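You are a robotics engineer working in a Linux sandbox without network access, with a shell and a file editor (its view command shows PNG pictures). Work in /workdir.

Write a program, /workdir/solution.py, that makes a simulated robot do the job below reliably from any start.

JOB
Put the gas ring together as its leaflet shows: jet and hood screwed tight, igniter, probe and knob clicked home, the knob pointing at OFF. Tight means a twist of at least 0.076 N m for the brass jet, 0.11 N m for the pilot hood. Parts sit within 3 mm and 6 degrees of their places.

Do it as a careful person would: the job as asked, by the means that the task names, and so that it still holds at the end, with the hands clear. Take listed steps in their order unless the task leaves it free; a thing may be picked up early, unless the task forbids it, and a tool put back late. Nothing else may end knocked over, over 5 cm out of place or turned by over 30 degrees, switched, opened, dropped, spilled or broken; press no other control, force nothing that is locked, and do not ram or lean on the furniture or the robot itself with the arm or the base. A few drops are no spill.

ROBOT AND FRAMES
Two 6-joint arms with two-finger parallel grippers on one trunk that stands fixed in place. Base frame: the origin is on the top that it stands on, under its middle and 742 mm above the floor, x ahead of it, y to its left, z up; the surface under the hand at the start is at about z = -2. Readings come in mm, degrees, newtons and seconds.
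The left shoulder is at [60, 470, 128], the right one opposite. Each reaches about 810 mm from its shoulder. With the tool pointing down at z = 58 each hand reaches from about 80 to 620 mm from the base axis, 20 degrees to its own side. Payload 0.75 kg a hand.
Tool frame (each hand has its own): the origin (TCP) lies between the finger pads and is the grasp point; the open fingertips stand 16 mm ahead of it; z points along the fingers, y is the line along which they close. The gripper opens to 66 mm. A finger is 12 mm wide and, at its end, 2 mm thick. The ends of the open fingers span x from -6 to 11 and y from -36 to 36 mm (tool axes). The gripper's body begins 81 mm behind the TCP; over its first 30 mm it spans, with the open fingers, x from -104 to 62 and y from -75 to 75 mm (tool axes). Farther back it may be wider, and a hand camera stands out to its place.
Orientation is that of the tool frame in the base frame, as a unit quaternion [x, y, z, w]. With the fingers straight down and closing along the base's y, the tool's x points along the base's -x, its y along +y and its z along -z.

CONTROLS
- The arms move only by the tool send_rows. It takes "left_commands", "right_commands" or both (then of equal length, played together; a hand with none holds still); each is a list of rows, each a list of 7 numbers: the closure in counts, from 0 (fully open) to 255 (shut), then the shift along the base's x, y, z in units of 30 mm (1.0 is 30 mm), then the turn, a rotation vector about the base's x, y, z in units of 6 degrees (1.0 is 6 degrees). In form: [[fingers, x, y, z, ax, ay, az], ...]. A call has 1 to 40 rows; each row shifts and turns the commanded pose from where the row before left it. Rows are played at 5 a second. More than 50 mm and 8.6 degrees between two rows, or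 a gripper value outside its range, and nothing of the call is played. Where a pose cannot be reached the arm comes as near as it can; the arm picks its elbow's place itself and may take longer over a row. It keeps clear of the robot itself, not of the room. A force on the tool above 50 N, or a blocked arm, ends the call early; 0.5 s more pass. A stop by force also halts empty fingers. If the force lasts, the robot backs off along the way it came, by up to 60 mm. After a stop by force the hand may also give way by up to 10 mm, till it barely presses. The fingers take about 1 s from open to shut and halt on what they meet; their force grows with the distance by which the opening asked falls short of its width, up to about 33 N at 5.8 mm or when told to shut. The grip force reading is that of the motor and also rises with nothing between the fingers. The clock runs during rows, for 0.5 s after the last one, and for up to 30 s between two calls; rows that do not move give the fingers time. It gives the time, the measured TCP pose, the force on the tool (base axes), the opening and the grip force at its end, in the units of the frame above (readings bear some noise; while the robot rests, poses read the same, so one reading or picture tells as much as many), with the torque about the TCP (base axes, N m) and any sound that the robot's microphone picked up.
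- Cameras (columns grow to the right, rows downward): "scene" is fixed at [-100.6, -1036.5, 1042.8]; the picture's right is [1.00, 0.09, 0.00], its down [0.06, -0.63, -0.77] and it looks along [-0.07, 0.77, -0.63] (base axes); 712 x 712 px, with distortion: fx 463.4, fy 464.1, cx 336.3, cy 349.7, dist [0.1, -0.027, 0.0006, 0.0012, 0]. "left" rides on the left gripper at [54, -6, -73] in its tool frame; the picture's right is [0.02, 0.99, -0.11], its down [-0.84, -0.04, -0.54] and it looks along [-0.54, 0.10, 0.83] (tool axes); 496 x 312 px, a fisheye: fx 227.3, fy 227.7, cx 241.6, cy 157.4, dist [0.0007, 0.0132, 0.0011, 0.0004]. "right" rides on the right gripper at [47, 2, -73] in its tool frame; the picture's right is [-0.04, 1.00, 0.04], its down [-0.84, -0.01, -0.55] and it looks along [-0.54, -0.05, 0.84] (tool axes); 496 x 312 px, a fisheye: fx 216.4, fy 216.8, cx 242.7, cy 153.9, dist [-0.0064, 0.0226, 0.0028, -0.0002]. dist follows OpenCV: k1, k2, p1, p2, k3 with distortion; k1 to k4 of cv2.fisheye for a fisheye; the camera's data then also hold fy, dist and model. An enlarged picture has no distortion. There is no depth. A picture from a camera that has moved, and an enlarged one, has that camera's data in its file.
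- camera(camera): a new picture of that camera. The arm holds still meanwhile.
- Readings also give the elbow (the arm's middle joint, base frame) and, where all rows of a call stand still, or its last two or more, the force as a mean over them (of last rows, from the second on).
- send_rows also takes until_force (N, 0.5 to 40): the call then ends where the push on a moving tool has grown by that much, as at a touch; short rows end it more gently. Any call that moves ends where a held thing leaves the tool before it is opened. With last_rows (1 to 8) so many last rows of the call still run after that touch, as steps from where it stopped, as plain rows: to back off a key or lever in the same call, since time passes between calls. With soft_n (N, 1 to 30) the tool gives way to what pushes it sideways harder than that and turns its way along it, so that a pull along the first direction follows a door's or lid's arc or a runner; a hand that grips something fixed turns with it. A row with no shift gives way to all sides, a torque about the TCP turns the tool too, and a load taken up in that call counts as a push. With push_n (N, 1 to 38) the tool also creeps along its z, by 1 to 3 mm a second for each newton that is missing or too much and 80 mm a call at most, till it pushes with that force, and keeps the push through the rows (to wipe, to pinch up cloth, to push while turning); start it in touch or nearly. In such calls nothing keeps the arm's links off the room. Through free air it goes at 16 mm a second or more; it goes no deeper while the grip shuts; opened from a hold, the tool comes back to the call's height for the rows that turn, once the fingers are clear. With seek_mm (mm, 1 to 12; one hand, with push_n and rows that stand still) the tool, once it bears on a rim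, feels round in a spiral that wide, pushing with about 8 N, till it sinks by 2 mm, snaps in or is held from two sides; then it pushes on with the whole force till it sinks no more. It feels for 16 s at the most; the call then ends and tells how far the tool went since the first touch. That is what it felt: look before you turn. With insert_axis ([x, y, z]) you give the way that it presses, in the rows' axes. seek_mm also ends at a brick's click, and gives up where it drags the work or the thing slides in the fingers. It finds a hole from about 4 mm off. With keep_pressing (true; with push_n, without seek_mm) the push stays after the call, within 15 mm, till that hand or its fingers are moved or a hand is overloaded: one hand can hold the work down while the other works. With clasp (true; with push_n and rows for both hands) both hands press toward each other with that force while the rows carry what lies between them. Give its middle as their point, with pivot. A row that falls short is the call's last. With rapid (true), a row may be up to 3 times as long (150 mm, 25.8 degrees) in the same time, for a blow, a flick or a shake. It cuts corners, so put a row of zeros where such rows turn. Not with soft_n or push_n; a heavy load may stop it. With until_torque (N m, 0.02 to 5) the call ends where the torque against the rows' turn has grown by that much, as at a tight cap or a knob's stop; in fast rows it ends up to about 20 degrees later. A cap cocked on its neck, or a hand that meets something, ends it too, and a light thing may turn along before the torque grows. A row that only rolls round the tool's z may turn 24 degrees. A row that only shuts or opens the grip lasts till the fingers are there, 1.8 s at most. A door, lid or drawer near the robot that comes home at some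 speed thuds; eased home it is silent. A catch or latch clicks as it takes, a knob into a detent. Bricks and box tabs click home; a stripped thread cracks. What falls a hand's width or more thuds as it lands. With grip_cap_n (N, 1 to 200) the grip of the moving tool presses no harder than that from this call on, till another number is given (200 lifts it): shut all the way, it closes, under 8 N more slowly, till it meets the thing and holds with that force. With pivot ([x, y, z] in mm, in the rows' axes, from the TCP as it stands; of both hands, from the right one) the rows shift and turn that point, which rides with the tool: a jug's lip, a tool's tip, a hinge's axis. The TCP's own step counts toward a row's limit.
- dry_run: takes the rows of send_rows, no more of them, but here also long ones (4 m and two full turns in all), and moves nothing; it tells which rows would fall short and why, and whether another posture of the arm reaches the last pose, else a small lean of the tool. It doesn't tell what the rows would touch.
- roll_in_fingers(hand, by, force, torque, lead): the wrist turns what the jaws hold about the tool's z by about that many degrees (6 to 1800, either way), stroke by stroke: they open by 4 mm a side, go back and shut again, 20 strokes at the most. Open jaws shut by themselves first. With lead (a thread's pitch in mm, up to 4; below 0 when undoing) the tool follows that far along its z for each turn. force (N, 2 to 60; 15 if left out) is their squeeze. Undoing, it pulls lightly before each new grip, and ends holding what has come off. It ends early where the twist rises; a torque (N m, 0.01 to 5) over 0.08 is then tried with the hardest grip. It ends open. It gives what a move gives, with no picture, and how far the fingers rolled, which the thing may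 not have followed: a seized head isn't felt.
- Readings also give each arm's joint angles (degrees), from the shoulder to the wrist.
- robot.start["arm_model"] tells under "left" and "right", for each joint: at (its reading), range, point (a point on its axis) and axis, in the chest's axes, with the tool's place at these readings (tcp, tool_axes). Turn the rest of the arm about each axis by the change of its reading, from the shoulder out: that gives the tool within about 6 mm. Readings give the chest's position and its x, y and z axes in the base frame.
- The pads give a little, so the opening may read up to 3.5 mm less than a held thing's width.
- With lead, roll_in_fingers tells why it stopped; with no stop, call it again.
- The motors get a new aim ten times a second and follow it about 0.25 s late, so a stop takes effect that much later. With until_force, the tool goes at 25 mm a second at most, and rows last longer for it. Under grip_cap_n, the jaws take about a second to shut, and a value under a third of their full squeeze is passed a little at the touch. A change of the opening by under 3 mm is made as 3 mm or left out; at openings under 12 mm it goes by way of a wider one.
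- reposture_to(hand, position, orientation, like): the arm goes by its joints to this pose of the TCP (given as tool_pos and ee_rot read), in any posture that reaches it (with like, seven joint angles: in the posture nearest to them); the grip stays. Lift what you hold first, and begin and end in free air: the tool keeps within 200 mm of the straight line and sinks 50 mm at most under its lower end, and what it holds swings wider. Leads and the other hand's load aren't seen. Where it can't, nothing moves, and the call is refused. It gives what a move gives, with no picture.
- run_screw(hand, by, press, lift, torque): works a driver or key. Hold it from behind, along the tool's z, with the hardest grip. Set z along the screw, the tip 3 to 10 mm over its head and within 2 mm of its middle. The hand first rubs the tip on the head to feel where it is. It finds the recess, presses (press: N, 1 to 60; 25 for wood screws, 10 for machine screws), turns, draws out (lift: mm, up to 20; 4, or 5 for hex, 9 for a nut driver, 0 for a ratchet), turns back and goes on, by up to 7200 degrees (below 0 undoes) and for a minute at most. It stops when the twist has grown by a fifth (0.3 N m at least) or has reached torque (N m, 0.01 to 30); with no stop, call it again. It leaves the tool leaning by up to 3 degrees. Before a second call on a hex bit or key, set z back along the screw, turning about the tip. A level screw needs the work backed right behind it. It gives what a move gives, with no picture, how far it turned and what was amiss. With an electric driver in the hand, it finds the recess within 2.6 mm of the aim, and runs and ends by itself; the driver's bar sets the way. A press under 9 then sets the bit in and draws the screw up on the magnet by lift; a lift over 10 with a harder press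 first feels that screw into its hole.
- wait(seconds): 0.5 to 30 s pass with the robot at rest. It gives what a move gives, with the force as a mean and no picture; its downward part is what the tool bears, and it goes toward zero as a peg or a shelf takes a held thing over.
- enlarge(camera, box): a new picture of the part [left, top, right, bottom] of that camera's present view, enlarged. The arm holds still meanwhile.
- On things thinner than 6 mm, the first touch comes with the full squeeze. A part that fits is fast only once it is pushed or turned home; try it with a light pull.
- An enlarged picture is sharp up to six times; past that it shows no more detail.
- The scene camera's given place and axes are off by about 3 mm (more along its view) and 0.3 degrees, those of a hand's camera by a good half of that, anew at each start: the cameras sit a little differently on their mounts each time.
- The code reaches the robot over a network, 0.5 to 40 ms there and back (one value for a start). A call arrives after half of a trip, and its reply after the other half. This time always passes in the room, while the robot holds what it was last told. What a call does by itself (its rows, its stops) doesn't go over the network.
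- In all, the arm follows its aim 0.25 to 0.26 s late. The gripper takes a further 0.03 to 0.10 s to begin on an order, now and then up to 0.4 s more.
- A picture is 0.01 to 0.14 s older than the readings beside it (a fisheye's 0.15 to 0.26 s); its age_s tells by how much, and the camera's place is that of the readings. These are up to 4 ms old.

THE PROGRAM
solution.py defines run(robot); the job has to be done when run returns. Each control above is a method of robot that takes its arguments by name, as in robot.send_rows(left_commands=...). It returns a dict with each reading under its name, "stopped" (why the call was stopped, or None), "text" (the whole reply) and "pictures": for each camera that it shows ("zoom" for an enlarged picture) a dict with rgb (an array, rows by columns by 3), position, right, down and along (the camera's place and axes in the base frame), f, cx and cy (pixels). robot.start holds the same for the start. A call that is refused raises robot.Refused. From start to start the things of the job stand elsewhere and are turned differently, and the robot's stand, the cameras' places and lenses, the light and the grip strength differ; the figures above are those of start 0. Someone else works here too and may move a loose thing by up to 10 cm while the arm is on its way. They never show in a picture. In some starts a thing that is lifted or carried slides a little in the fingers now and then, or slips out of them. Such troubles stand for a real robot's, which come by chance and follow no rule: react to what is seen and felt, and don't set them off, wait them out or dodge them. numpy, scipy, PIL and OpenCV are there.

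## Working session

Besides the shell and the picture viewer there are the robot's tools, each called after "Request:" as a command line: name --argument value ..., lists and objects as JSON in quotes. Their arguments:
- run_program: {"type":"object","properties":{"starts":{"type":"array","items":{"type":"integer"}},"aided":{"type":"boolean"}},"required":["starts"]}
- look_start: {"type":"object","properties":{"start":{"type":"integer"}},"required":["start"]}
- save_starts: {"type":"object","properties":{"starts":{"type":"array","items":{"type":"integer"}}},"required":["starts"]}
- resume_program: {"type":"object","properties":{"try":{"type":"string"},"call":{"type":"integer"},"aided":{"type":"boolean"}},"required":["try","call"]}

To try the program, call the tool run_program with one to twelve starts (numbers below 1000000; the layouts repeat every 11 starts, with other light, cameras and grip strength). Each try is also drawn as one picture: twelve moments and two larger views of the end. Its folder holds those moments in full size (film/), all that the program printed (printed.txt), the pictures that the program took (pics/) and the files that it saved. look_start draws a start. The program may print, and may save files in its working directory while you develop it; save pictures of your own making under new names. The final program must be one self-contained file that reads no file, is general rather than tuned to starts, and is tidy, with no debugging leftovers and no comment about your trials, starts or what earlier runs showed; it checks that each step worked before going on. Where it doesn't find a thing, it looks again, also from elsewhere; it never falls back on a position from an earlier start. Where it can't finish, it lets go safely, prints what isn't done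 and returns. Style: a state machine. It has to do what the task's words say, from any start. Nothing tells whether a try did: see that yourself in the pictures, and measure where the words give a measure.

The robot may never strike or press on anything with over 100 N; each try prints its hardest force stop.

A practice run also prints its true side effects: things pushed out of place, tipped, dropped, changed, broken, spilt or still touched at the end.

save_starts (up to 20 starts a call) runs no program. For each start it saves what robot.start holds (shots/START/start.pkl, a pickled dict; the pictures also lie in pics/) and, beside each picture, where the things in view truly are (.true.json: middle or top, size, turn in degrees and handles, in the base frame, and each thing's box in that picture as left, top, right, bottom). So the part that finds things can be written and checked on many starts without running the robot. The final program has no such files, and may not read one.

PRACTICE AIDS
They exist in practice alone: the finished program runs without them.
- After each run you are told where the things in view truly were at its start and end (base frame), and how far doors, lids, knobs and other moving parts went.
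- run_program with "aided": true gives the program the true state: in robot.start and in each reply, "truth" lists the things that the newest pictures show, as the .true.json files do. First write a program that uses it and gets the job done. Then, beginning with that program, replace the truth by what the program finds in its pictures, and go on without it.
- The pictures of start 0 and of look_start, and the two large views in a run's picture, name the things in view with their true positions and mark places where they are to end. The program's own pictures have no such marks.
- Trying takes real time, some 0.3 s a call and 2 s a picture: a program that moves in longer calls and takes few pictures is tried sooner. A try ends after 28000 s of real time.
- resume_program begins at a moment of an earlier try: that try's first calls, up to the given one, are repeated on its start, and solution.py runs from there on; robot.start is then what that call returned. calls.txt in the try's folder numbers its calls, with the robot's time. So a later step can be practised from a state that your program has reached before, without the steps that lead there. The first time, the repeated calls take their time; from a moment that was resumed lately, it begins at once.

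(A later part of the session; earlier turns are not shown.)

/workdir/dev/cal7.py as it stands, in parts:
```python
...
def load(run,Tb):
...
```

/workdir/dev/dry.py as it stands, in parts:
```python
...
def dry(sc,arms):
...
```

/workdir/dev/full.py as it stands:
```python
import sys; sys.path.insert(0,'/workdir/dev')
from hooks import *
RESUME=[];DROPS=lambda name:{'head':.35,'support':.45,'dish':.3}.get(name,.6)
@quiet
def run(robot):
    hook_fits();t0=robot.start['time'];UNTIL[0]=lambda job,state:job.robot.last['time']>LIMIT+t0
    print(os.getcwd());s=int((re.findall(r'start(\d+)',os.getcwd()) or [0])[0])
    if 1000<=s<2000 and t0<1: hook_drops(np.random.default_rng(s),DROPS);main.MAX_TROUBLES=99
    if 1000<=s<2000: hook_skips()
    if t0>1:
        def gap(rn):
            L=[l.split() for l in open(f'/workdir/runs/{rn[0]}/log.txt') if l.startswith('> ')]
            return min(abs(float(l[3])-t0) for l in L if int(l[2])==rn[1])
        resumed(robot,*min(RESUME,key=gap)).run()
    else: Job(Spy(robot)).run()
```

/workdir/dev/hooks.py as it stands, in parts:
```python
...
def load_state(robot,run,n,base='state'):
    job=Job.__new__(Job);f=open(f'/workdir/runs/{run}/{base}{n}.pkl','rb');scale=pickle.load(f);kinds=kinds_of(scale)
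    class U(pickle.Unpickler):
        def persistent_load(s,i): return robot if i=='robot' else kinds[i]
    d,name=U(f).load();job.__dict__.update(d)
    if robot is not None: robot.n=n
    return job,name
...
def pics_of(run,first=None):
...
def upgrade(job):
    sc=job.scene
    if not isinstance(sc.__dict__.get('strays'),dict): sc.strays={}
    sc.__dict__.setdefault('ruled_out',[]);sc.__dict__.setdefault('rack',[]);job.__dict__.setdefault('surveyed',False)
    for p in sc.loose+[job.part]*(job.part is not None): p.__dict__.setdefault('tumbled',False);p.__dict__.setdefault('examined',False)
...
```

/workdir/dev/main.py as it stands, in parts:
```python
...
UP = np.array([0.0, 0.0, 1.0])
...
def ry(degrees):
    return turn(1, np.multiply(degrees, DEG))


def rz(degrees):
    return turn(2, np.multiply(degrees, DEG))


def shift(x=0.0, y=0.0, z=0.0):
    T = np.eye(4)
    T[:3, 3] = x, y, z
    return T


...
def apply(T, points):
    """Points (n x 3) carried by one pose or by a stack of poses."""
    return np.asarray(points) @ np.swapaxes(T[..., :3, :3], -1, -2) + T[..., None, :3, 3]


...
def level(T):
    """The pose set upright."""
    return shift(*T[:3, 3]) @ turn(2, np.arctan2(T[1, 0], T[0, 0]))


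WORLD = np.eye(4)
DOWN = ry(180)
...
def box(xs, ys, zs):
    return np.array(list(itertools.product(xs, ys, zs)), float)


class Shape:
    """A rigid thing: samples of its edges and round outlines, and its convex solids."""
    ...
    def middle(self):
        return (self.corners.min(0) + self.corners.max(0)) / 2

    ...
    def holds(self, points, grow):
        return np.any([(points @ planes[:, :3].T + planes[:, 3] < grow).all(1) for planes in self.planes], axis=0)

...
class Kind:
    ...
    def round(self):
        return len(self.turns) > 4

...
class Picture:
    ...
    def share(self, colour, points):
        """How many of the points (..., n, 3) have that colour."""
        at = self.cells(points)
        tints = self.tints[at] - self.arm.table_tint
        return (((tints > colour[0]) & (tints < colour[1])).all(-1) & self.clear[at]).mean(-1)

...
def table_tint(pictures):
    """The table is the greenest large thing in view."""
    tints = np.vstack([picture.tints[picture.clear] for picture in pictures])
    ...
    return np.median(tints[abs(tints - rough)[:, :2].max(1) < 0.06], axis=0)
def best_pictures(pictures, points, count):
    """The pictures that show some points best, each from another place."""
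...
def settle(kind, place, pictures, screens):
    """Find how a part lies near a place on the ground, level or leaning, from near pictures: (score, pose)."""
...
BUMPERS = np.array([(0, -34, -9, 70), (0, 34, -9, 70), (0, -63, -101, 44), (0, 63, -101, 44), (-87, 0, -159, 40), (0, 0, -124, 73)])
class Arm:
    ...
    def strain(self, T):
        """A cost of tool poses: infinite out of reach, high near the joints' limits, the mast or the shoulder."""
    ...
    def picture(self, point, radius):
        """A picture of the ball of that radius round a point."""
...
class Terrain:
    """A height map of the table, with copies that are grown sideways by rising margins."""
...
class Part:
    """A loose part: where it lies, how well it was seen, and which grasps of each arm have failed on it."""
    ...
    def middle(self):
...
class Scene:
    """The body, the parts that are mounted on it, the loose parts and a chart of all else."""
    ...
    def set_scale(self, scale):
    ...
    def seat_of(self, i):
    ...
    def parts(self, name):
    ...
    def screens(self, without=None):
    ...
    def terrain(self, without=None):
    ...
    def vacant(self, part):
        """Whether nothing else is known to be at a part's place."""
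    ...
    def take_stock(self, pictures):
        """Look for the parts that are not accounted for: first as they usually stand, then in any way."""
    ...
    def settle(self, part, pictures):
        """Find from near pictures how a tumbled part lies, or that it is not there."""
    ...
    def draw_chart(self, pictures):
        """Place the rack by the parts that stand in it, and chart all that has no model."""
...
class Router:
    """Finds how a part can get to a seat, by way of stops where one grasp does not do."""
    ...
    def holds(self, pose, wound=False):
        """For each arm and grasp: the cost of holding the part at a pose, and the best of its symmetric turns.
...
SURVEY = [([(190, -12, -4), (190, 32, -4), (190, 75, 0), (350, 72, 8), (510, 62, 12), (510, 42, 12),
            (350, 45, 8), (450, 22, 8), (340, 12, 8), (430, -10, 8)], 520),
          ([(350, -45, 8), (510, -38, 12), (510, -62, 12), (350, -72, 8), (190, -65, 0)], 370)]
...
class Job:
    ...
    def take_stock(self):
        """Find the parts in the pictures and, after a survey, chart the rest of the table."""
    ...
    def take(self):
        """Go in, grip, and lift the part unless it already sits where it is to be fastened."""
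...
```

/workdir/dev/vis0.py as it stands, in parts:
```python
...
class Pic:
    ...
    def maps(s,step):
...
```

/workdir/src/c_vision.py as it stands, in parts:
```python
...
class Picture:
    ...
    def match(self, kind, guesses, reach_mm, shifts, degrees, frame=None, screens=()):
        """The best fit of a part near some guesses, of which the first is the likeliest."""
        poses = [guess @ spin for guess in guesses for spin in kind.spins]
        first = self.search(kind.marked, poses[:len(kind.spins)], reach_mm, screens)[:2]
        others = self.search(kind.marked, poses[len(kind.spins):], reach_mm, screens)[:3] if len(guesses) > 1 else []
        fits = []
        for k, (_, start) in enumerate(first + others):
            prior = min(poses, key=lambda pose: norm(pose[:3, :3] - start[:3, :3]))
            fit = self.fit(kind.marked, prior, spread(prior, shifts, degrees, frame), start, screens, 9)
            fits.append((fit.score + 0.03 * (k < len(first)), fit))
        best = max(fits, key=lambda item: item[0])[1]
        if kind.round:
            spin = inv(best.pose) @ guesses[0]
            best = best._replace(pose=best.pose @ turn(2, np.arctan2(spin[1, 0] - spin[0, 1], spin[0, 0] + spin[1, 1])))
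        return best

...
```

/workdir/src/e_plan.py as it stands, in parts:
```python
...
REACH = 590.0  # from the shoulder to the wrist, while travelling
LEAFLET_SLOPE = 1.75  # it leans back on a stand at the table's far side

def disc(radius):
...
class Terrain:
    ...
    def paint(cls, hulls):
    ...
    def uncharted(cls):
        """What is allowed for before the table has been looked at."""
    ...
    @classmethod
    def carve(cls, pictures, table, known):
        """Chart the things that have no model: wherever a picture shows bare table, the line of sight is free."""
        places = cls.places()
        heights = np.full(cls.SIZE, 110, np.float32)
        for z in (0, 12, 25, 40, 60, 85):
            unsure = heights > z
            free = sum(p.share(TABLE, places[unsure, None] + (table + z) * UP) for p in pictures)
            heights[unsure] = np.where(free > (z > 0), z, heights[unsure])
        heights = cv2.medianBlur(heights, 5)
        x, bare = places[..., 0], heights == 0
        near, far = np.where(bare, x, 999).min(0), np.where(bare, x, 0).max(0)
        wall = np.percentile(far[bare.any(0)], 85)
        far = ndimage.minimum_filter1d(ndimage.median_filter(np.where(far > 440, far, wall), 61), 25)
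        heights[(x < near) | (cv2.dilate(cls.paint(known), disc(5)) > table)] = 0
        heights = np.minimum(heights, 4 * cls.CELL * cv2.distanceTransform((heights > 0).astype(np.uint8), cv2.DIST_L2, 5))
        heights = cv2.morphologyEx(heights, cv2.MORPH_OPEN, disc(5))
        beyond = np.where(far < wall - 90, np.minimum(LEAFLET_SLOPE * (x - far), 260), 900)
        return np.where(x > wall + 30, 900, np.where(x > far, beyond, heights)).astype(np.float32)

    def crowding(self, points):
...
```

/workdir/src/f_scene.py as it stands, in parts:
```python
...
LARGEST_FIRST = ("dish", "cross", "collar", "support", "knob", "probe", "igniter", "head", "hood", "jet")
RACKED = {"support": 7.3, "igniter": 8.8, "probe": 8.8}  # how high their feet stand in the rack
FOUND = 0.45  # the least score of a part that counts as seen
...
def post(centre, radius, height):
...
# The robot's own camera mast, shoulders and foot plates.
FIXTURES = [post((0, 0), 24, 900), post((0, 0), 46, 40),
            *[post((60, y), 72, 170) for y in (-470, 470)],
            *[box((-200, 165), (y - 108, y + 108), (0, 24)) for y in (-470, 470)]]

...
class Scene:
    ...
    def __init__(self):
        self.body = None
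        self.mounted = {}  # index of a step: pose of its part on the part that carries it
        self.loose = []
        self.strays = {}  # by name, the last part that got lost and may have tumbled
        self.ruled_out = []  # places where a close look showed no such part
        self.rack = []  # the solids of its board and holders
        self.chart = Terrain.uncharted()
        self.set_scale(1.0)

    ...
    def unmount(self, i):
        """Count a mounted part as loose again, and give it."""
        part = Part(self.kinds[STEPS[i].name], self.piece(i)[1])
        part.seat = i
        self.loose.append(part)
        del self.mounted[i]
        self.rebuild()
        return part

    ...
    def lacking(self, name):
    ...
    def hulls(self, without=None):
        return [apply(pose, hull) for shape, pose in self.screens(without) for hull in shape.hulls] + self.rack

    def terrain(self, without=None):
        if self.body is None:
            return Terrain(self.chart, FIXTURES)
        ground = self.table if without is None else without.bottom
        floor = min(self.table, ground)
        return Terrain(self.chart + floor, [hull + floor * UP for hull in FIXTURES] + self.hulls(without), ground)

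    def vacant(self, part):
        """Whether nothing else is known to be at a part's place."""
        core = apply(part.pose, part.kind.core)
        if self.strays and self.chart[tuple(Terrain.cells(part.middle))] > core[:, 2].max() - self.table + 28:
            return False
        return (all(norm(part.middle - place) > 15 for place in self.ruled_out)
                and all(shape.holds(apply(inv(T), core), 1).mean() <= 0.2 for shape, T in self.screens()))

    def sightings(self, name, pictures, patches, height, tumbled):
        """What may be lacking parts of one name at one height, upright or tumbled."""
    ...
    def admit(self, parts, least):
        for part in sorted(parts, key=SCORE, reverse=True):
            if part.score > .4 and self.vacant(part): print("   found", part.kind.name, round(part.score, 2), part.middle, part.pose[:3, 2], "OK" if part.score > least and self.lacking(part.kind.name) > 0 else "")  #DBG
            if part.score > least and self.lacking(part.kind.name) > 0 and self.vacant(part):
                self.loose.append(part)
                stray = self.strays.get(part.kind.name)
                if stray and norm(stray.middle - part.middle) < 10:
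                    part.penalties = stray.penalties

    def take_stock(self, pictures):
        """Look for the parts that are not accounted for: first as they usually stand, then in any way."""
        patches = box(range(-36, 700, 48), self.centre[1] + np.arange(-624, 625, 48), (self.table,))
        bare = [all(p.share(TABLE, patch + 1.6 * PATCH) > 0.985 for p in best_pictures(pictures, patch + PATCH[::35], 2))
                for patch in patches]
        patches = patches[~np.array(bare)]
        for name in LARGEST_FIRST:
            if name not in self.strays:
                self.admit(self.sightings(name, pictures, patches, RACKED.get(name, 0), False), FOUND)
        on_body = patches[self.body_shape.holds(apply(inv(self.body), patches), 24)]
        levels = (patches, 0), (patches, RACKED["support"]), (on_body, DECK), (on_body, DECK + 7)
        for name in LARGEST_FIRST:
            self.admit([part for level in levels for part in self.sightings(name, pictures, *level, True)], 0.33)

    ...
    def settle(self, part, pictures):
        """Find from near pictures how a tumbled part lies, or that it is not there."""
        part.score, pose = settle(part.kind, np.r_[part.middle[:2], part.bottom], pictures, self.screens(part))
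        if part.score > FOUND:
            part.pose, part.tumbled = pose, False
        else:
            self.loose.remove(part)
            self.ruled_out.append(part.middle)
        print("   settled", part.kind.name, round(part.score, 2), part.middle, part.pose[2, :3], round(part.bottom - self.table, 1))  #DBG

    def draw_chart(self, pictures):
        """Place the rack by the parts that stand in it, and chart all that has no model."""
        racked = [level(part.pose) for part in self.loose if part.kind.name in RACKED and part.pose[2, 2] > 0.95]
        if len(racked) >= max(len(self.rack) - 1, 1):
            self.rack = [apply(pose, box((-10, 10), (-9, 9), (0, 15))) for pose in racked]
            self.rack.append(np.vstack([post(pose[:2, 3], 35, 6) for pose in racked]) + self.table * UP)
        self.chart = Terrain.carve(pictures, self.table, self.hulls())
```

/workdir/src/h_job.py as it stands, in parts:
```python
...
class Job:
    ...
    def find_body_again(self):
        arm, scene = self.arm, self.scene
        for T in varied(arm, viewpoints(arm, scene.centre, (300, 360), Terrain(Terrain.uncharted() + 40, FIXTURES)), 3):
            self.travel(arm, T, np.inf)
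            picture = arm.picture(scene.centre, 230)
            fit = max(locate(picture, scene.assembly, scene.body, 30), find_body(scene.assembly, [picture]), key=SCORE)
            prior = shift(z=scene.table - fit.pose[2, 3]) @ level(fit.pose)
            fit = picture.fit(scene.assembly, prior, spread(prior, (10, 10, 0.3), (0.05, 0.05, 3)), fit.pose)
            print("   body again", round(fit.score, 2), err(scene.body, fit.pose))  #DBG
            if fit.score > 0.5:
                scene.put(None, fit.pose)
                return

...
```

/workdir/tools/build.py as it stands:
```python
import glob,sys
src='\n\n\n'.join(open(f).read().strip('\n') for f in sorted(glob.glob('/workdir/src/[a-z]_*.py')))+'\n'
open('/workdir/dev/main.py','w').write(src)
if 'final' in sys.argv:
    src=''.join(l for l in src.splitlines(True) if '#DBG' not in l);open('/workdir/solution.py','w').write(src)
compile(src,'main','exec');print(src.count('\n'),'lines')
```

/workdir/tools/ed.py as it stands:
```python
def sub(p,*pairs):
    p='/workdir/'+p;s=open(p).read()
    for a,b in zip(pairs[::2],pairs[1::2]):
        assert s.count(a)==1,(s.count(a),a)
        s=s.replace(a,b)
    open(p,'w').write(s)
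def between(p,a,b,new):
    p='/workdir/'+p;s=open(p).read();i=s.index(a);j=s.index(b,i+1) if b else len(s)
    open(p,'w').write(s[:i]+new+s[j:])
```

View /workdir/pics/m.png

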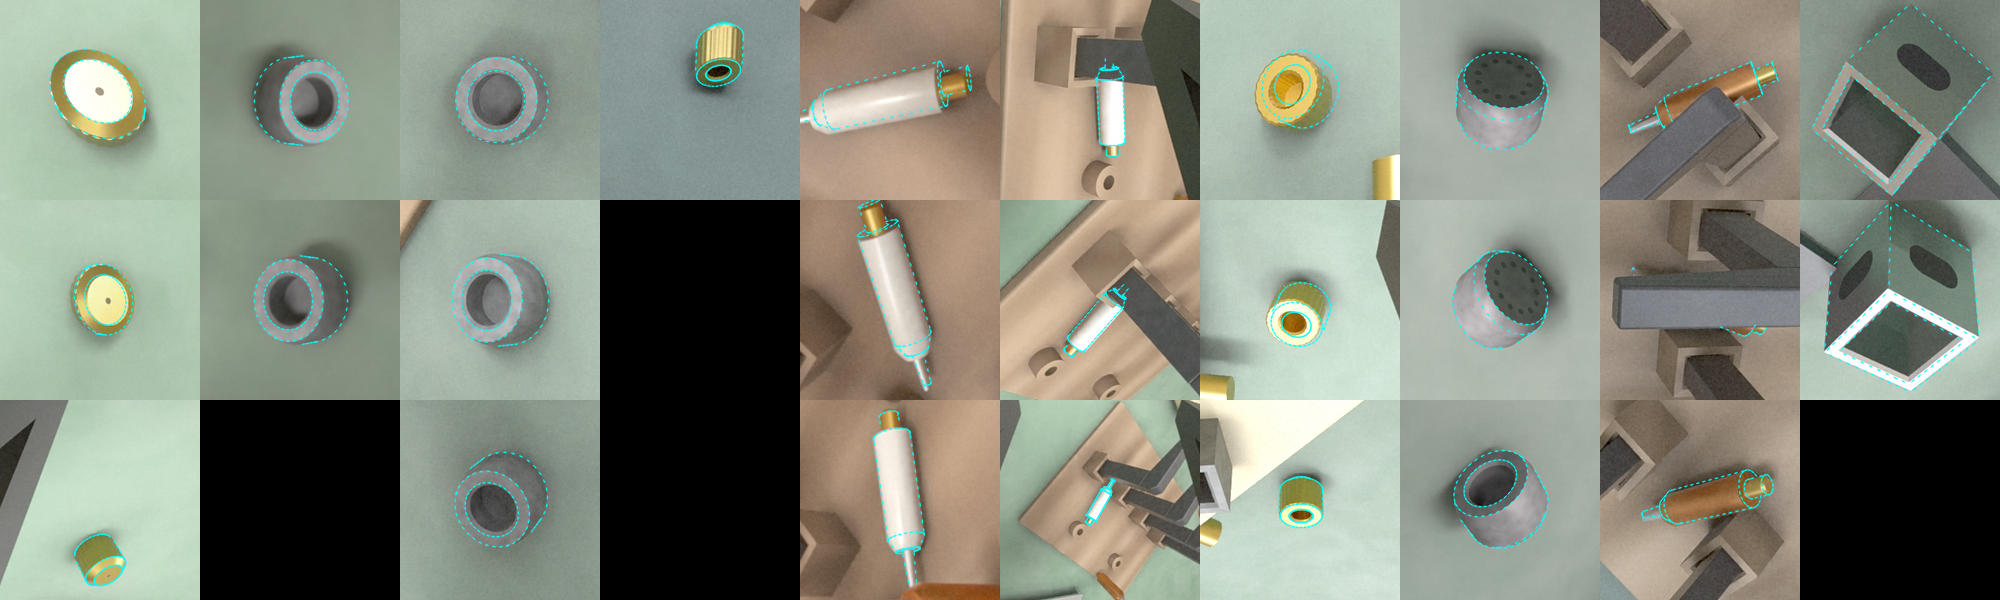

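```bash
cd /workdir && cat dev/dry.py; cat > dev/t18.py <<'EOF'
from t17 import *
for run,n0 in [('033_start1001',1237),('033_start1010',1409),('033_start1010',214),('033_start1011',640)]:
    job,_=load_state(None,run,n0);upgrade(job);sc=job.scene;sc.set_scale(sc.scale)
    for p in sc.loose: p.kind=sc.kinds[p.kind.name]
    pics=list(itertools.islice((p for n,state,j,p in pics_of(run) if n>n0),15))
    sc.loose.remove(job.part);sc.strays[job.part.kind.name]=job.part
    got=[];sc.admit=lambda parts,least:got.extend(parts);sc.take_stock(pics)
    for part in sorted(got,key=SCORE,reverse=True):
        if sc.vacant(part) and len(sc.ruled_out)<7:
            views=best_pictures(pics,apply(part.pose,part.kind.shape.corners),3);s0=part.score;sc.ruled_out.append(part.middle)
            s,pose=settle(part.kind,np.r_[part.middle[:2],part.bottom],views,sc.screens())
            print(part.kind.name,np.array([s0,s]),len(views),part.middle,np.array([v.share(part.kind.colour,apply(pose,part.kind.core)) for v in views]))
EOF
cd dev; python3 t18.py
```

```text
from hooks import *
def dry(sc,arms):
    out=[]
    while sc.todo:
        name=STEPS[sc.todo[0]].name;part=step=None;t=time.time()
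        if not sc.parts(name): out.append('NO '+name);sc.put(sc.todo[0],sc.seat_of(sc.todo[0]));continue
        for k in range(6):
            O=[]
            for p in [part] if part else sc.parts(name):
                r=Router(sc,arms,p);s=step if step is not None else r.hardest_seat();m=r.next_move(s)
                if m: O.append((m,p,s))
            if not O: out.append('FAIL '+name);part=p;step=s;break
            m,part,step=min(O,key=lambda o:o[0].cost)
            out.append('%s%s%.0f/%d%s'%(name[:2]+':' if k==0 else '>','LR'[m.side],m.cost,angle_deg((part.pose@m.intent)[:3,2],-UP)+.5,'' if m.final else 't' if m.seat is None else 's'))
            part.pose=m.target;part.seat=m.seat
            if m.final: break
        sc.loose.remove(part);sc.put(step,sc.seat_of(step))
    return out
if __name__=='__main__':
  for n in map(int,sys.argv[1:]):
    arms,ov,tiles,body,scale=pickle.load(open(f'/workdir/runs/sv{n}.pkl','rb'))
    for p in ov: del p.tints
    for a in arms: a.table_tint=table_tint([p for p in ov if p.arm is a])
    sc=Scene();sc.body=body;sc.set_scale(scale);sc.loose=[Part(sc.kinds[k],T) for k,T in pickle.load(open(f'/workdir/runs/loose{n}.pkl','rb'))]
    sc.draw_chart(ov+tiles[1::3]);t=time.time()
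    if n==0: print([arms[0].strain(shift(*arms[0].shoulder[:2])@rz(-h)@shift(r,0,265)@ry(-t)@DOWN).round(1).item() for r,h,t in SURVEY])
    print(n,*dry(sc,arms),round(time.time()-t),flush=True)
head [0.73 0.68] 2 [444.94 118.03   7.33] [0.79 0.64]
head [0.51 0.55] 2 [375.8  115.09  51.9 ] [0.64 0.64]
head [0.51 0.59] 1 [ 396.96 -280.58   12.76] [0.86]
head [0.49 0.48] 2 [319.84 197.42  51.44] [0.57 0.07]
head [0.47 0.61] 1 [ 398.79 -262.85   19.3 ] [0.93]
head [0.43 0.5 ] 2 [291.11 156.08  52.26] [0.79 1.  ]
head [0.43 0.61] 1 [ 394.27 -165.3    19.94] [0.]
head [0.72 0.68] 3 [401.39 -26.44  12.12] [0.79 0.71 0.43]
head [0.54 0.62] 1 [544.17  11.54  17.66] [0.64]
head [0.53 0.63] 2 [546.39 -79.79  19.44] [0.64 1.  ]
head [0.5  0.59] 2 [292.7  171.26  50.87] [0.36 0.29]
head [0.5  0.55] 2 [303.05 147.67  44.76] [0.29 0.21]
head [0.44 0.62] 2 [369.53  73.42  50.31] [0.57 0.  ]
head [0.41 0.63] 1 [593.91 -75.42  11.61] [1.]
jet [0.73 0.72] 3 [181.09  14.46   2.6 ] [1.   0.5  0.93]
jet [0.46 0.53] 1 [132.81 162.17  43.58] [0.43]
jet [0.44 0.72] 3 [190.3   24.24  11.96] [1.   0.5  0.93]
jet [0.42 0.23] 1 [136.03  43.45  45.26] [0.]
jet [0.41 0.45] 3 [155.2   46.    11.98] [0.5  0.57 0.29]
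jet [0.37 0.51] 1 [158.4   45.16  38.06] [0.07]
jet [0.32 0.36] 3 [215.89  49.43  37.34] [0. 0. 0.]
igniter [0.58 0.58] 3 [ 429.55 -144.45   11.09] [1. 1. 1.]
igniter [0.46 0.42] 2 [300.97   3.73  44.21] [1.   0.93]
igniter [0.43 0.47] 1 [284.48   6.43  45.5 ] [0.93]
igniter [0.37 0.41] 2 [299.17 -22.73  44.84] [0.64 0.5 ]
igniter [0.37 0.44] 2 [281.45  24.42  45.26] [0.   0.93]
igniter [0.36 0.43] 2 [294.23  -8.73  37.53] [0.79 0.57]
igniter [0.33 0.38] 2 [292.   -34.59  59.89] [0.64 1.  ]
```

```bash
cd /workdir && cat > /tmp/e4.py <<'EOF'
import sys; sys.path.insert(0,'/workdir/tools')
from ed import *
C='src/c_vision.py'
between(C,'''            fits = []
            for k in range(2 * len(pictures)):''',None,'''            record = []
            for k in range(2 * len(pictures)):
                fit = pictures[(first + k) % len(pictures)].match(kind, [pose], 9 - k, [6 - k] * 3, [8 - k] * 3, screens=screens)
                jump = norm(apply(fit.pose - pose, kind.core), axis=1).mean()  # small where the pictures agree
                record.append((fit.score / (1 + (jump / 6) ** 3), fit.samples))
                pose = fit.pose if fit.score > 0.3 else pose
            scores, samples = np.transpose(record[len(pictures):])
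            options.append(((scores - 0.35) @ samples, scores @ samples / (samples.sum() + 10), pose))
    return max(options, key=lambda option: option[0], default=(0, 0, None))[1:]
''')
sub('dev/dry.py',"    if n==0: print([arms[0].strain(shift(*arms[0].shoulder[:2])@rz(-h)@shift(r,0,265)@ry(-t)@DOWN).round(1).item() for r,h,t in SURVEY])\n","")
EOF
python3 /tmp/e4.py; python3 tools/build.py; cd dev; export OMP_NUM_THREADS=1 OPENBLAS_NUM_THREADS=1; python3 t18.py | grep -v '] 1 \[' | cut -c1-60 > /tmp/o0 & python3 dry.py 0 1 3 4 6 8 9 10 13 16 18 > /tmp/o1 2>&1; wait; cat /tmp/o0 /tmp/o1
```

```text
2131 lines
head [0.73 0.68] 2 [444.94 118.03   7.33] [0.79 0.64]
head [0.51 0.36] 2 [375.8  115.09  51.9 ] [0.93 0.93]
head [0.49 0.33] 2 [319.84 197.42  51.44] [0.29 0.07]
head [0.43 0.23] 2 [291.11 156.08  52.26] [0.86 0.86]
head [0.72 0.68] 3 [401.39 -26.44  12.12] [0.79 0.71 0.43]
head [0.53 0.36] 2 [546.39 -79.79  19.44] [1. 1.]
head [0.5  0.65] 2 [292.7  171.26  50.87] [0.93 0.86]
head [0.5  0.38] 2 [303.05 147.67  44.76] [0.29 0.21]
head [0.44 0.44] 2 [369.53  73.42  50.31] [0.79 0.71]
jet [0.73 0.68] 3 [181.09  14.46   2.6 ] [0.93 0.29 0.86]
jet [0.44 0.68] 3 [190.3   24.24  11.96] [0.93 0.29 0.86]
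jet [0.41 0.52] 3 [155.2   46.    11.98] [0. 0. 0.]
jet [0.32 0.33] 3 [215.89  49.43  37.34] [0. 0. 0.]
igniter [0.58 0.56] 3 [ 429.55 -144.45   11.09] [1. 1. 1.]
igniter [0.46 0.22] 2 [300.97   3.73  44.21] [0.93 0.71]
igniter [0.37 0.24] 2 [299.17 -22.73  44.84] [0.   0.29]
igniter [0.37 0.33] 2 [281.45  24.42  45.26] [0.5  0.14]
igniter [0.36 0.24] 2 [294.23  -8.73  37.53] [0.64 0.64]
igniter [0.33 0.27] 2 [292.   -34.59  59.89] [0. 0.]
0 je:L0/0 ig:R7/0t >L0/0 pr:R7/0t >L0/0 co:L3/9 NO dish cr:L2/1 he:L2/0 he:L0/1 he:L0/2 he:L3/10 ho:L3/1 su:R10/19s >L0/0 su:R10/19s >L0/0 su:R11/41 su:R4/21 kn:L4/10 6
1 je:L0/0 ig:L6/20 pr:R6/1t >L0/0 co:L2/0 di:L0/0 cr:L0/2 he:L3/1 he:L0/1 he:L0/1 he:L0/1 ho:L0/0 su:L5/11 su:L4/11 su:L6/21 su:L11/31 kn:L0/0 4
3 je:L0/0 ig:R3/20 pr:R7/0t >L0/0 co:L2/1 di:L0/1 cr:L0/2 he:L2/1 he:L0/1 he:L2/9 he:L1/10 ho:L2/1 su:R6/3s >L0/0 su:R7/1s >L0/0 su:R2/9 FAIL support kn:L0/0 5
4 je:L1/2 ig:R6/0t >L0/0 pr:R6/1t >L0/0 co:L3/10 di:L0/0 cr:L0/2 he:L2/1 he:L0/2 he:L1/2 he:L4/29 ho:L2/0 su:L4/11 su:R7/1s >L0/0 su:R4/9 su:R1/1 kn:R8/20t >L0/0 6
6 je:L0/0 ig:R4/20 pr:R2/10 co:L3/10 di:L0/0 cr:L0/1 he:L2/2 he:L0/2 he:L3/20 he:L6/30 ho:R8/0t >L2/0 su:R6/1s >L0/0 su:R5/2s >L0/0 su:R3/8 su:R0/1 kn:L0/0 5
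8 je:L2/1 ig:R3/20 pr:R1/10 co:L3/1 di:L0/0 cr:L0/2 he:L2/1 he:L0/2 he:L1/9 he:R0/1 ho:R8/1t >L1/0 su:R6/0s >L0/0 su:R5/1s >L0/0 su:R2/1 su:R0/1 kn:L0/0 5
9 je:L0/0 ig:R8/0t >L0/0 pr:R9/10t >L0/0 co:L4/7 di:L0/0 cr:L0/1 he:L2/2 he:L0/2 he:L2/9 he:L3/18 ho:L2/1 su:R7/9s >L0/0 su:R8/9s >L0/0 su:R17/9s >L7/10 su:R2/10 kn:L1/10 5
10 je:L0/0 ig:R6/1t >L0/0 pr:R8/11t >L0/0 co:L3/9 di:L0/0 cr:L0/2 he:L1/9 he:L0/1 he:L0/2 he:L1/12 ho:R6/1t >L0/0 su:R8/9s >L0/0 su:R8/9s >L0/0 su:R11/40 su:R2/11 kn:R4/20 6
13 je:R2/1 ig:R0/0 pr:R2/10 co:L3/9 di:L0/0 cr:L1/9 he:L2/2 he:L0/2 he:L0/2 he:L2/3 ho:L7/0 su:R6/1s >L0/0 su:R5/2s >L0/0 su:R1/1 su:R0/1 kn:L0/0 5
16 je:L0/0 ig:R8/0t >L0/0 pr:R6/20 co:L3/10 di:L0/1 cr:L0/1 he:L2/1 he:L0/1 he:L1/2 he:L3/21 ho:L3/0 su:R8/9s >L0/0 su:R7/9s >L0/0 su:L10/43 su:R2/9 kn:R7/20 5
18 je:R6/0t >L0/0 ig:R6/0t >L0/0 pr:R7/20 co:L2/1 di:L0/1 cr:L0/1 he:L2/2 he:L0/2 he:L1/2 he:R6/1t >L0/0 NO hood su:R10/19s >L0/0 su:R10/19s >L0/0 su:R8/49 FAIL support kn:R1/10 6
```

```bash
cd /workdir && cat > dev/t19.py <<'EOF'
from dry import *
for n in map(int,sys.argv[1:]):
    arms,ov,tiles,body,scale=pickle.load(open(f'/workdir/runs/sv{n}.pkl','rb'))
    for p in ov: del p.tints
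    for a in arms: a.table_tint=table_tint([p for p in ov if p.arm is a])
    sc=Scene();sc.body=body;sc.set_scale(scale);sc.loose=[Part(sc.kinds[k],T) for k,T in pickle.load(open(f'/workdir/runs/loose{n}.pkl','rb'))]
    sc.draw_chart(ov+tiles[1::3]);h=sc.terrain().maps[0].reshape(Terrain.SIZE)-sc.table
    cv2.imwrite(f'/workdir/pics/h{n}.png',cv2.resize(cv2.applyColorMap(np.clip(h*2.5,0,255).astype(np.uint8)[100:480,350:950][::-1,::-1],cv2.COLORMAP_TURBO),None,fx=1.6,fy=1.6,interpolation=0))
    sc.loose=sc.parts('support')
    for i in range(11): sc.put(i,sc.seat_of(i))
    for p in list(sc.loose):
        keep=sc.loose;sc.loose=[p];r=Router(sc,arms,p);take=r.holds(p.pose)[0]
        print(n,p.pose[:3,3],take.min(1),np.array([(take+r.holds(sc.seat_of(i))[0]).min(1) for i in range(11,15)]).T.ravel());sc.loose=keep
cv2.imwrite('/workdir/pics/m.png',np.hstack([cv2.imread(f'/workdir/pics/h{n}.png') for n in sys.argv[1:]]))
EOF
cd dev; python3 t19.py 3 18
```

```text
3 [ 310.27 -104.61    1.88] [11.56  0.13] [19.1  21.7  19.1    inf   inf  0.55  2.28   inf]
3 [ 166.6  -519.31    2.38] [inf inf] [inf inf inf inf inf inf inf inf]
3 [435.47 -85.29   2.1 ] [3.71 0.05] [10.19  9.97 10.22  9.97   inf  0.48  2.43   inf]
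3 [387.81 -93.6    2.13] [3.54 0.04] [9.95 9.44 9.69 9.44  inf 0.47 2.46  inf]
18 [ 293.02 -157.7     2.91] [4.63 0.03] [12.11 10.84 10.84 10.84  7.99   inf   inf  3.34]
18 [ 340.86 -160.09    2.95] [5.9  0.05] [32.61 19.22 19.22 19.22  7.95   inf   inf  3.3 ]
18 [ 164.85 -520.58    3.  ] [inf inf] [inf inf inf inf inf inf inf inf]
18 [ 390.34 -161.72    2.67] [8.22 0.04] [ inf  inf  inf  inf 8.23  inf  inf 3.32]
```

View /workdir/pics/m.png

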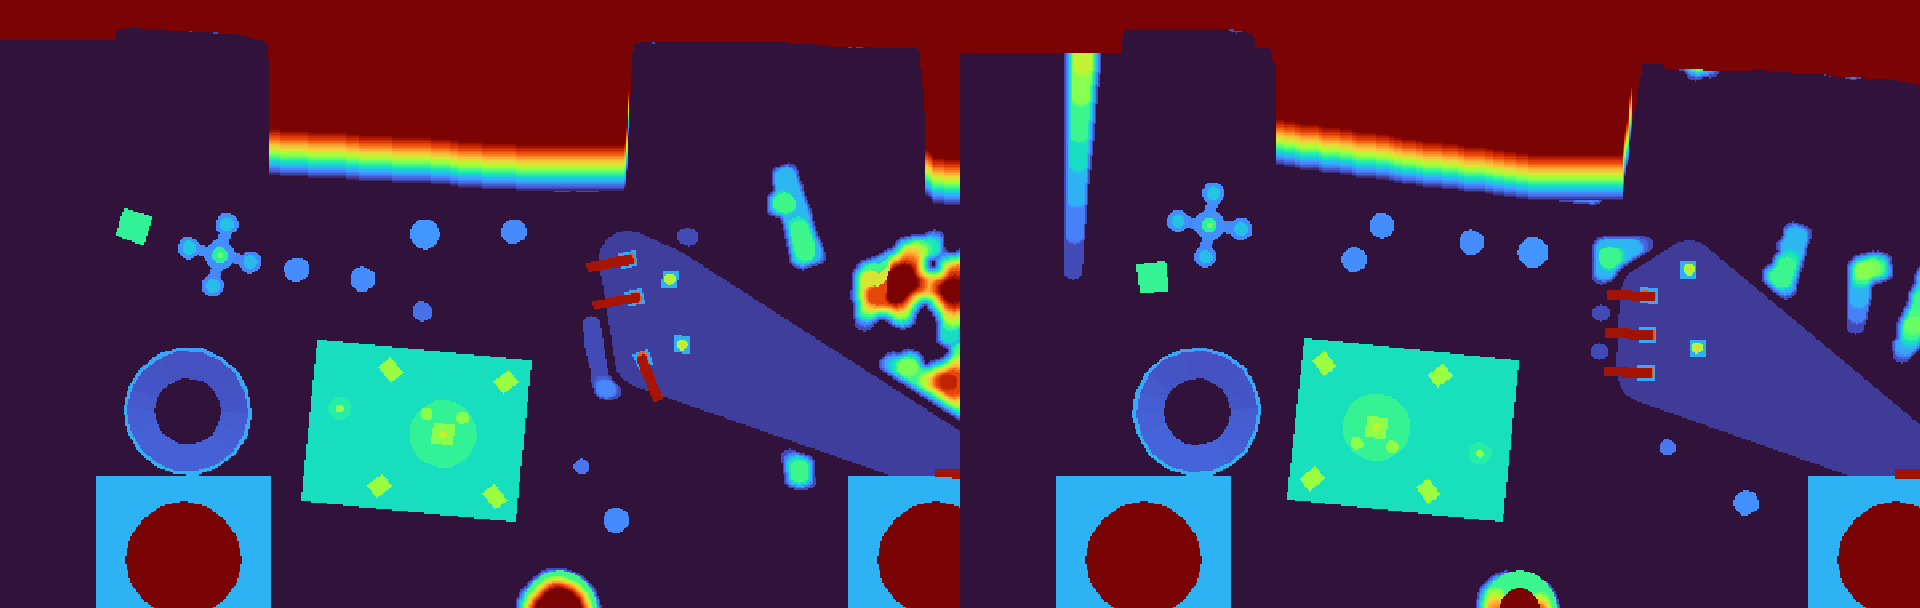

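```bash
cd /workdir && cat > /tmp/e5.py <<'EOF'
import sys; sys.path.insert(0,'/workdir/tools')
from ed import *
F='src/f_scene.py';E='src/e_plan.py'
sub(E,'def carve(cls, pictures, table, known):','def carve(cls, pictures, table, known, holders):',
'''        heights = cv2.morphologyEx(heights, cv2.MORPH_OPEN, disc(5))
''','''        heights = cv2.morphologyEx(heights, cv2.MORPH_OPEN, disc(5))
        if holders:
            heights[(cv2.dilate(cls.paint([np.vstack(holders)]), disc(20)) > table) & ~bare] = BOARD
''','''LEAFLET_SLOPE =''','''BOARD = 7.3  # the height of the rack's board
LEAFLET_SLOPE =''')
sub(F,'''        if len(racked) >= max(len(self.rack) - 1, 1):
            self.rack = [apply(pose, box((-10, 10), (-9, 9), (0, 15))) for pose in racked]
            self.rack.append(np.vstack([post(pose[:2, 3], 35, 6) for pose in racked]) + self.table * UP)
        self.chart = Terrain.carve(pictures, self.table, self.hulls())
''','''        if len(racked) >= len(self.holders):
            self.holders = [apply(level(part.pose), box((-10, 10), (-9, 9), (0, part.kind.depth))) for part in racked]
        self.chart = Terrain.carve(pictures, self.table, self.hulls(), self.holders)
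''','racked = [level(part.pose) for part','racked = [part for part','self.rack = []  # the solids of its board and holders','self.holders = []  # the solids in which the rack holds its parts','] + self.rack','] + self.holders',
'RACKED = {"support": 7.3,','RACKED = {"support": BOARD,','(patches, RACKED["support"])','(patches, BOARD)',
'''for shape, T in self.screens()))

    def sightings''','''for shape, T in self.screens() + [(FIXTURES, WORLD)]))

    def sightings''',
'''FIXTURES = [post((0, 0), 24, 900), post((0, 0), 46, 40),
            *[post((60, y), 72, 170) for y in (-470, 470)],
            *[box((-200, 165), (y - 108, y + 108), (0, 24)) for y in (-470, 470)]]''','''FIXTURES = Shape(post((0, 0), 24, 900), post((0, 0), 46, 40),
                 *[post((60, y), 72, 170) for y in (-470, 470)],
                 *[box((-200, 165), (y - 108, y + 108), (0, 24)) for y in (-470, 470)])''',
'return Terrain(self.chart, FIXTURES)','return Terrain(self.chart, FIXTURES.hulls)','for hull in FIXTURES]','for hull in FIXTURES.hulls]',
'''            if part.score > .4 and self.vacant(part): print("   found", part.kind.name, round(part.score, 2), part.middle, part.pose[:3, 2], "OK" if part.score > least and self.lacking(part.kind.name) > 0 else "")  #DBG
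''','','''                self.loose.append(part)
                stray''','''                print("   found", part.kind.name, round(part.score, 2), part.middle, part.pose[2, :3], part.tumbled)  #DBG
                self.loose.append(part)
                stray''')
between(F,'''        part.score, pose = settle(''','''        print("   settled"''','''        kind, place = part.kind, part.middle
        self.loose.remove(part)
        if pictures:
            part.score, part.pose = settle(kind, np.r_[place[:2], part.bottom], pictures, self.screens())
        part.tumbled = False
        if any(picture.share(kind.colour, apply(part.pose, kind.core)) > 0.2 for picture in pictures):
            self.admit([part], FOUND)
        if part not in self.loose:
            self.ruled_out.append(place)
''')
sub('src/c_vision.py',', default=(0, 0, None))[1:]',')[1:]')
sub('src/h_job.py','uncharted() + 40, FIXTURES)','uncharted() + 40, FIXTURES.hulls)')
EOF
python3 /tmp/e5.py; python3 tools/build.py; cd dev; export OMP_NUM_THREADS=1; python3 t17.py 1 2>&1 | cut -c1-100 | tail -8 & python3 dry.py 4; wait; cd ..; rm -rf runs/02[3-9]_start* runs/03[0-2]_start*/rec.pkl runs/0[0-2]*_start*/pics runs/03[0-3]_start*/pics; df -h . | tail -1; (cat dev/full.py; echo "LIMIT=6000") > solution.py
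```

```text
2136 lines
4 je:L1/2 ig:R6/0t >L0/0 pr:R6/1t >L0/0 co:L3/10 di:L0/0 cr:L0/2 he:L2/1 he:L0/2 he:L1/2 he:L4/29 ho:L2/0 su:L4/11 su:R7/1s >L0/0 su:R4/9 su:R1/1 kn:R8/20t >L0/0 6
   found probe 0.64 [ 411.63 -214.92   10.78] [-0.    1.   -0.01] False
   settled probe 0.64 [ 411.63 -214.92   10.78] [-0.    1.   -0.01] 7.0
   times 4 3
== 033_start1010 721
   found collar 0.77 [178.09 349.91  15.58] [ 0.01 -0.    1.  ] True
   found collar 0.73 [178.11 349.88  15.6 ] [ 0.01 -0.    1.  ] False
   settled collar 0.73 [178.11 349.88  15.6 ] [ 0.01 -0.    1.  ] 0.4
   times 51 3
/dev/vda        252G   13G   70G  15% /
```

```bash
cd /workdir && ls && cat solution.py && ls runs | tail -20 && df -h . | tail -1 && wc -l src/*.py dev/main.py
```

```text
dev
pics
runs
shots
solution.py
src
start0
tools
import sys; sys.path.insert(0,'/workdir/dev')
from hooks import *
RESUME=[];DROPS=lambda name:{'head':.35,'support':.45,'dish':.3}.get(name,.6)
@quiet
def run(robot):
    hook_fits();t0=robot.start['time'];UNTIL[0]=lambda job,state:job.robot.last['time']>LIMIT+t0
    print(os.getcwd());s=int((re.findall(r'start(\d+)',os.getcwd()) or [0])[0])
    if 1000<=s<2000 and t0<1: hook_drops(np.random.default_rng(s),DROPS);main.MAX_TROUBLES=99
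    if 1000<=s<2000: hook_skips()
    if t0>1:
        def gap(rn):
            L=[l.split() for l in open(f'/workdir/runs/{rn[0]}/log.txt') if l.startswith('> ')]
            return min(abs(float(l[3])-t0) for l in L if int(l[2])==rn[1])
        resumed(robot,*min(RESUME,key=gap)).run()
    else: Job(Spy(robot)).run()
LIMIT=6000
loose16.pkl
loose18.pkl
loose3.pkl
loose4.pkl
loose6.pkl
loose8.pkl
loose9.pkl
probe.npy
sup.pkl
sv0.pkl
sv1.pkl
sv10.pkl
sv13.pkl
sv16.pkl
sv18.pkl
sv3.pkl
sv4.pkl
sv6.pkl
sv8.pkl
sv9.pkl
/dev/vda        252G   13G   70G  15% /
   124 src/a_geom.py
   379 src/b_models.py
   321 src/c_vision.py
   222 src/d_arm.py
   179 src/e_plan.py
   231 src/f_scene.py
    97 src/g_route.py
   569 src/h_job.py
  2136 dev/main.py
  4258 total
```

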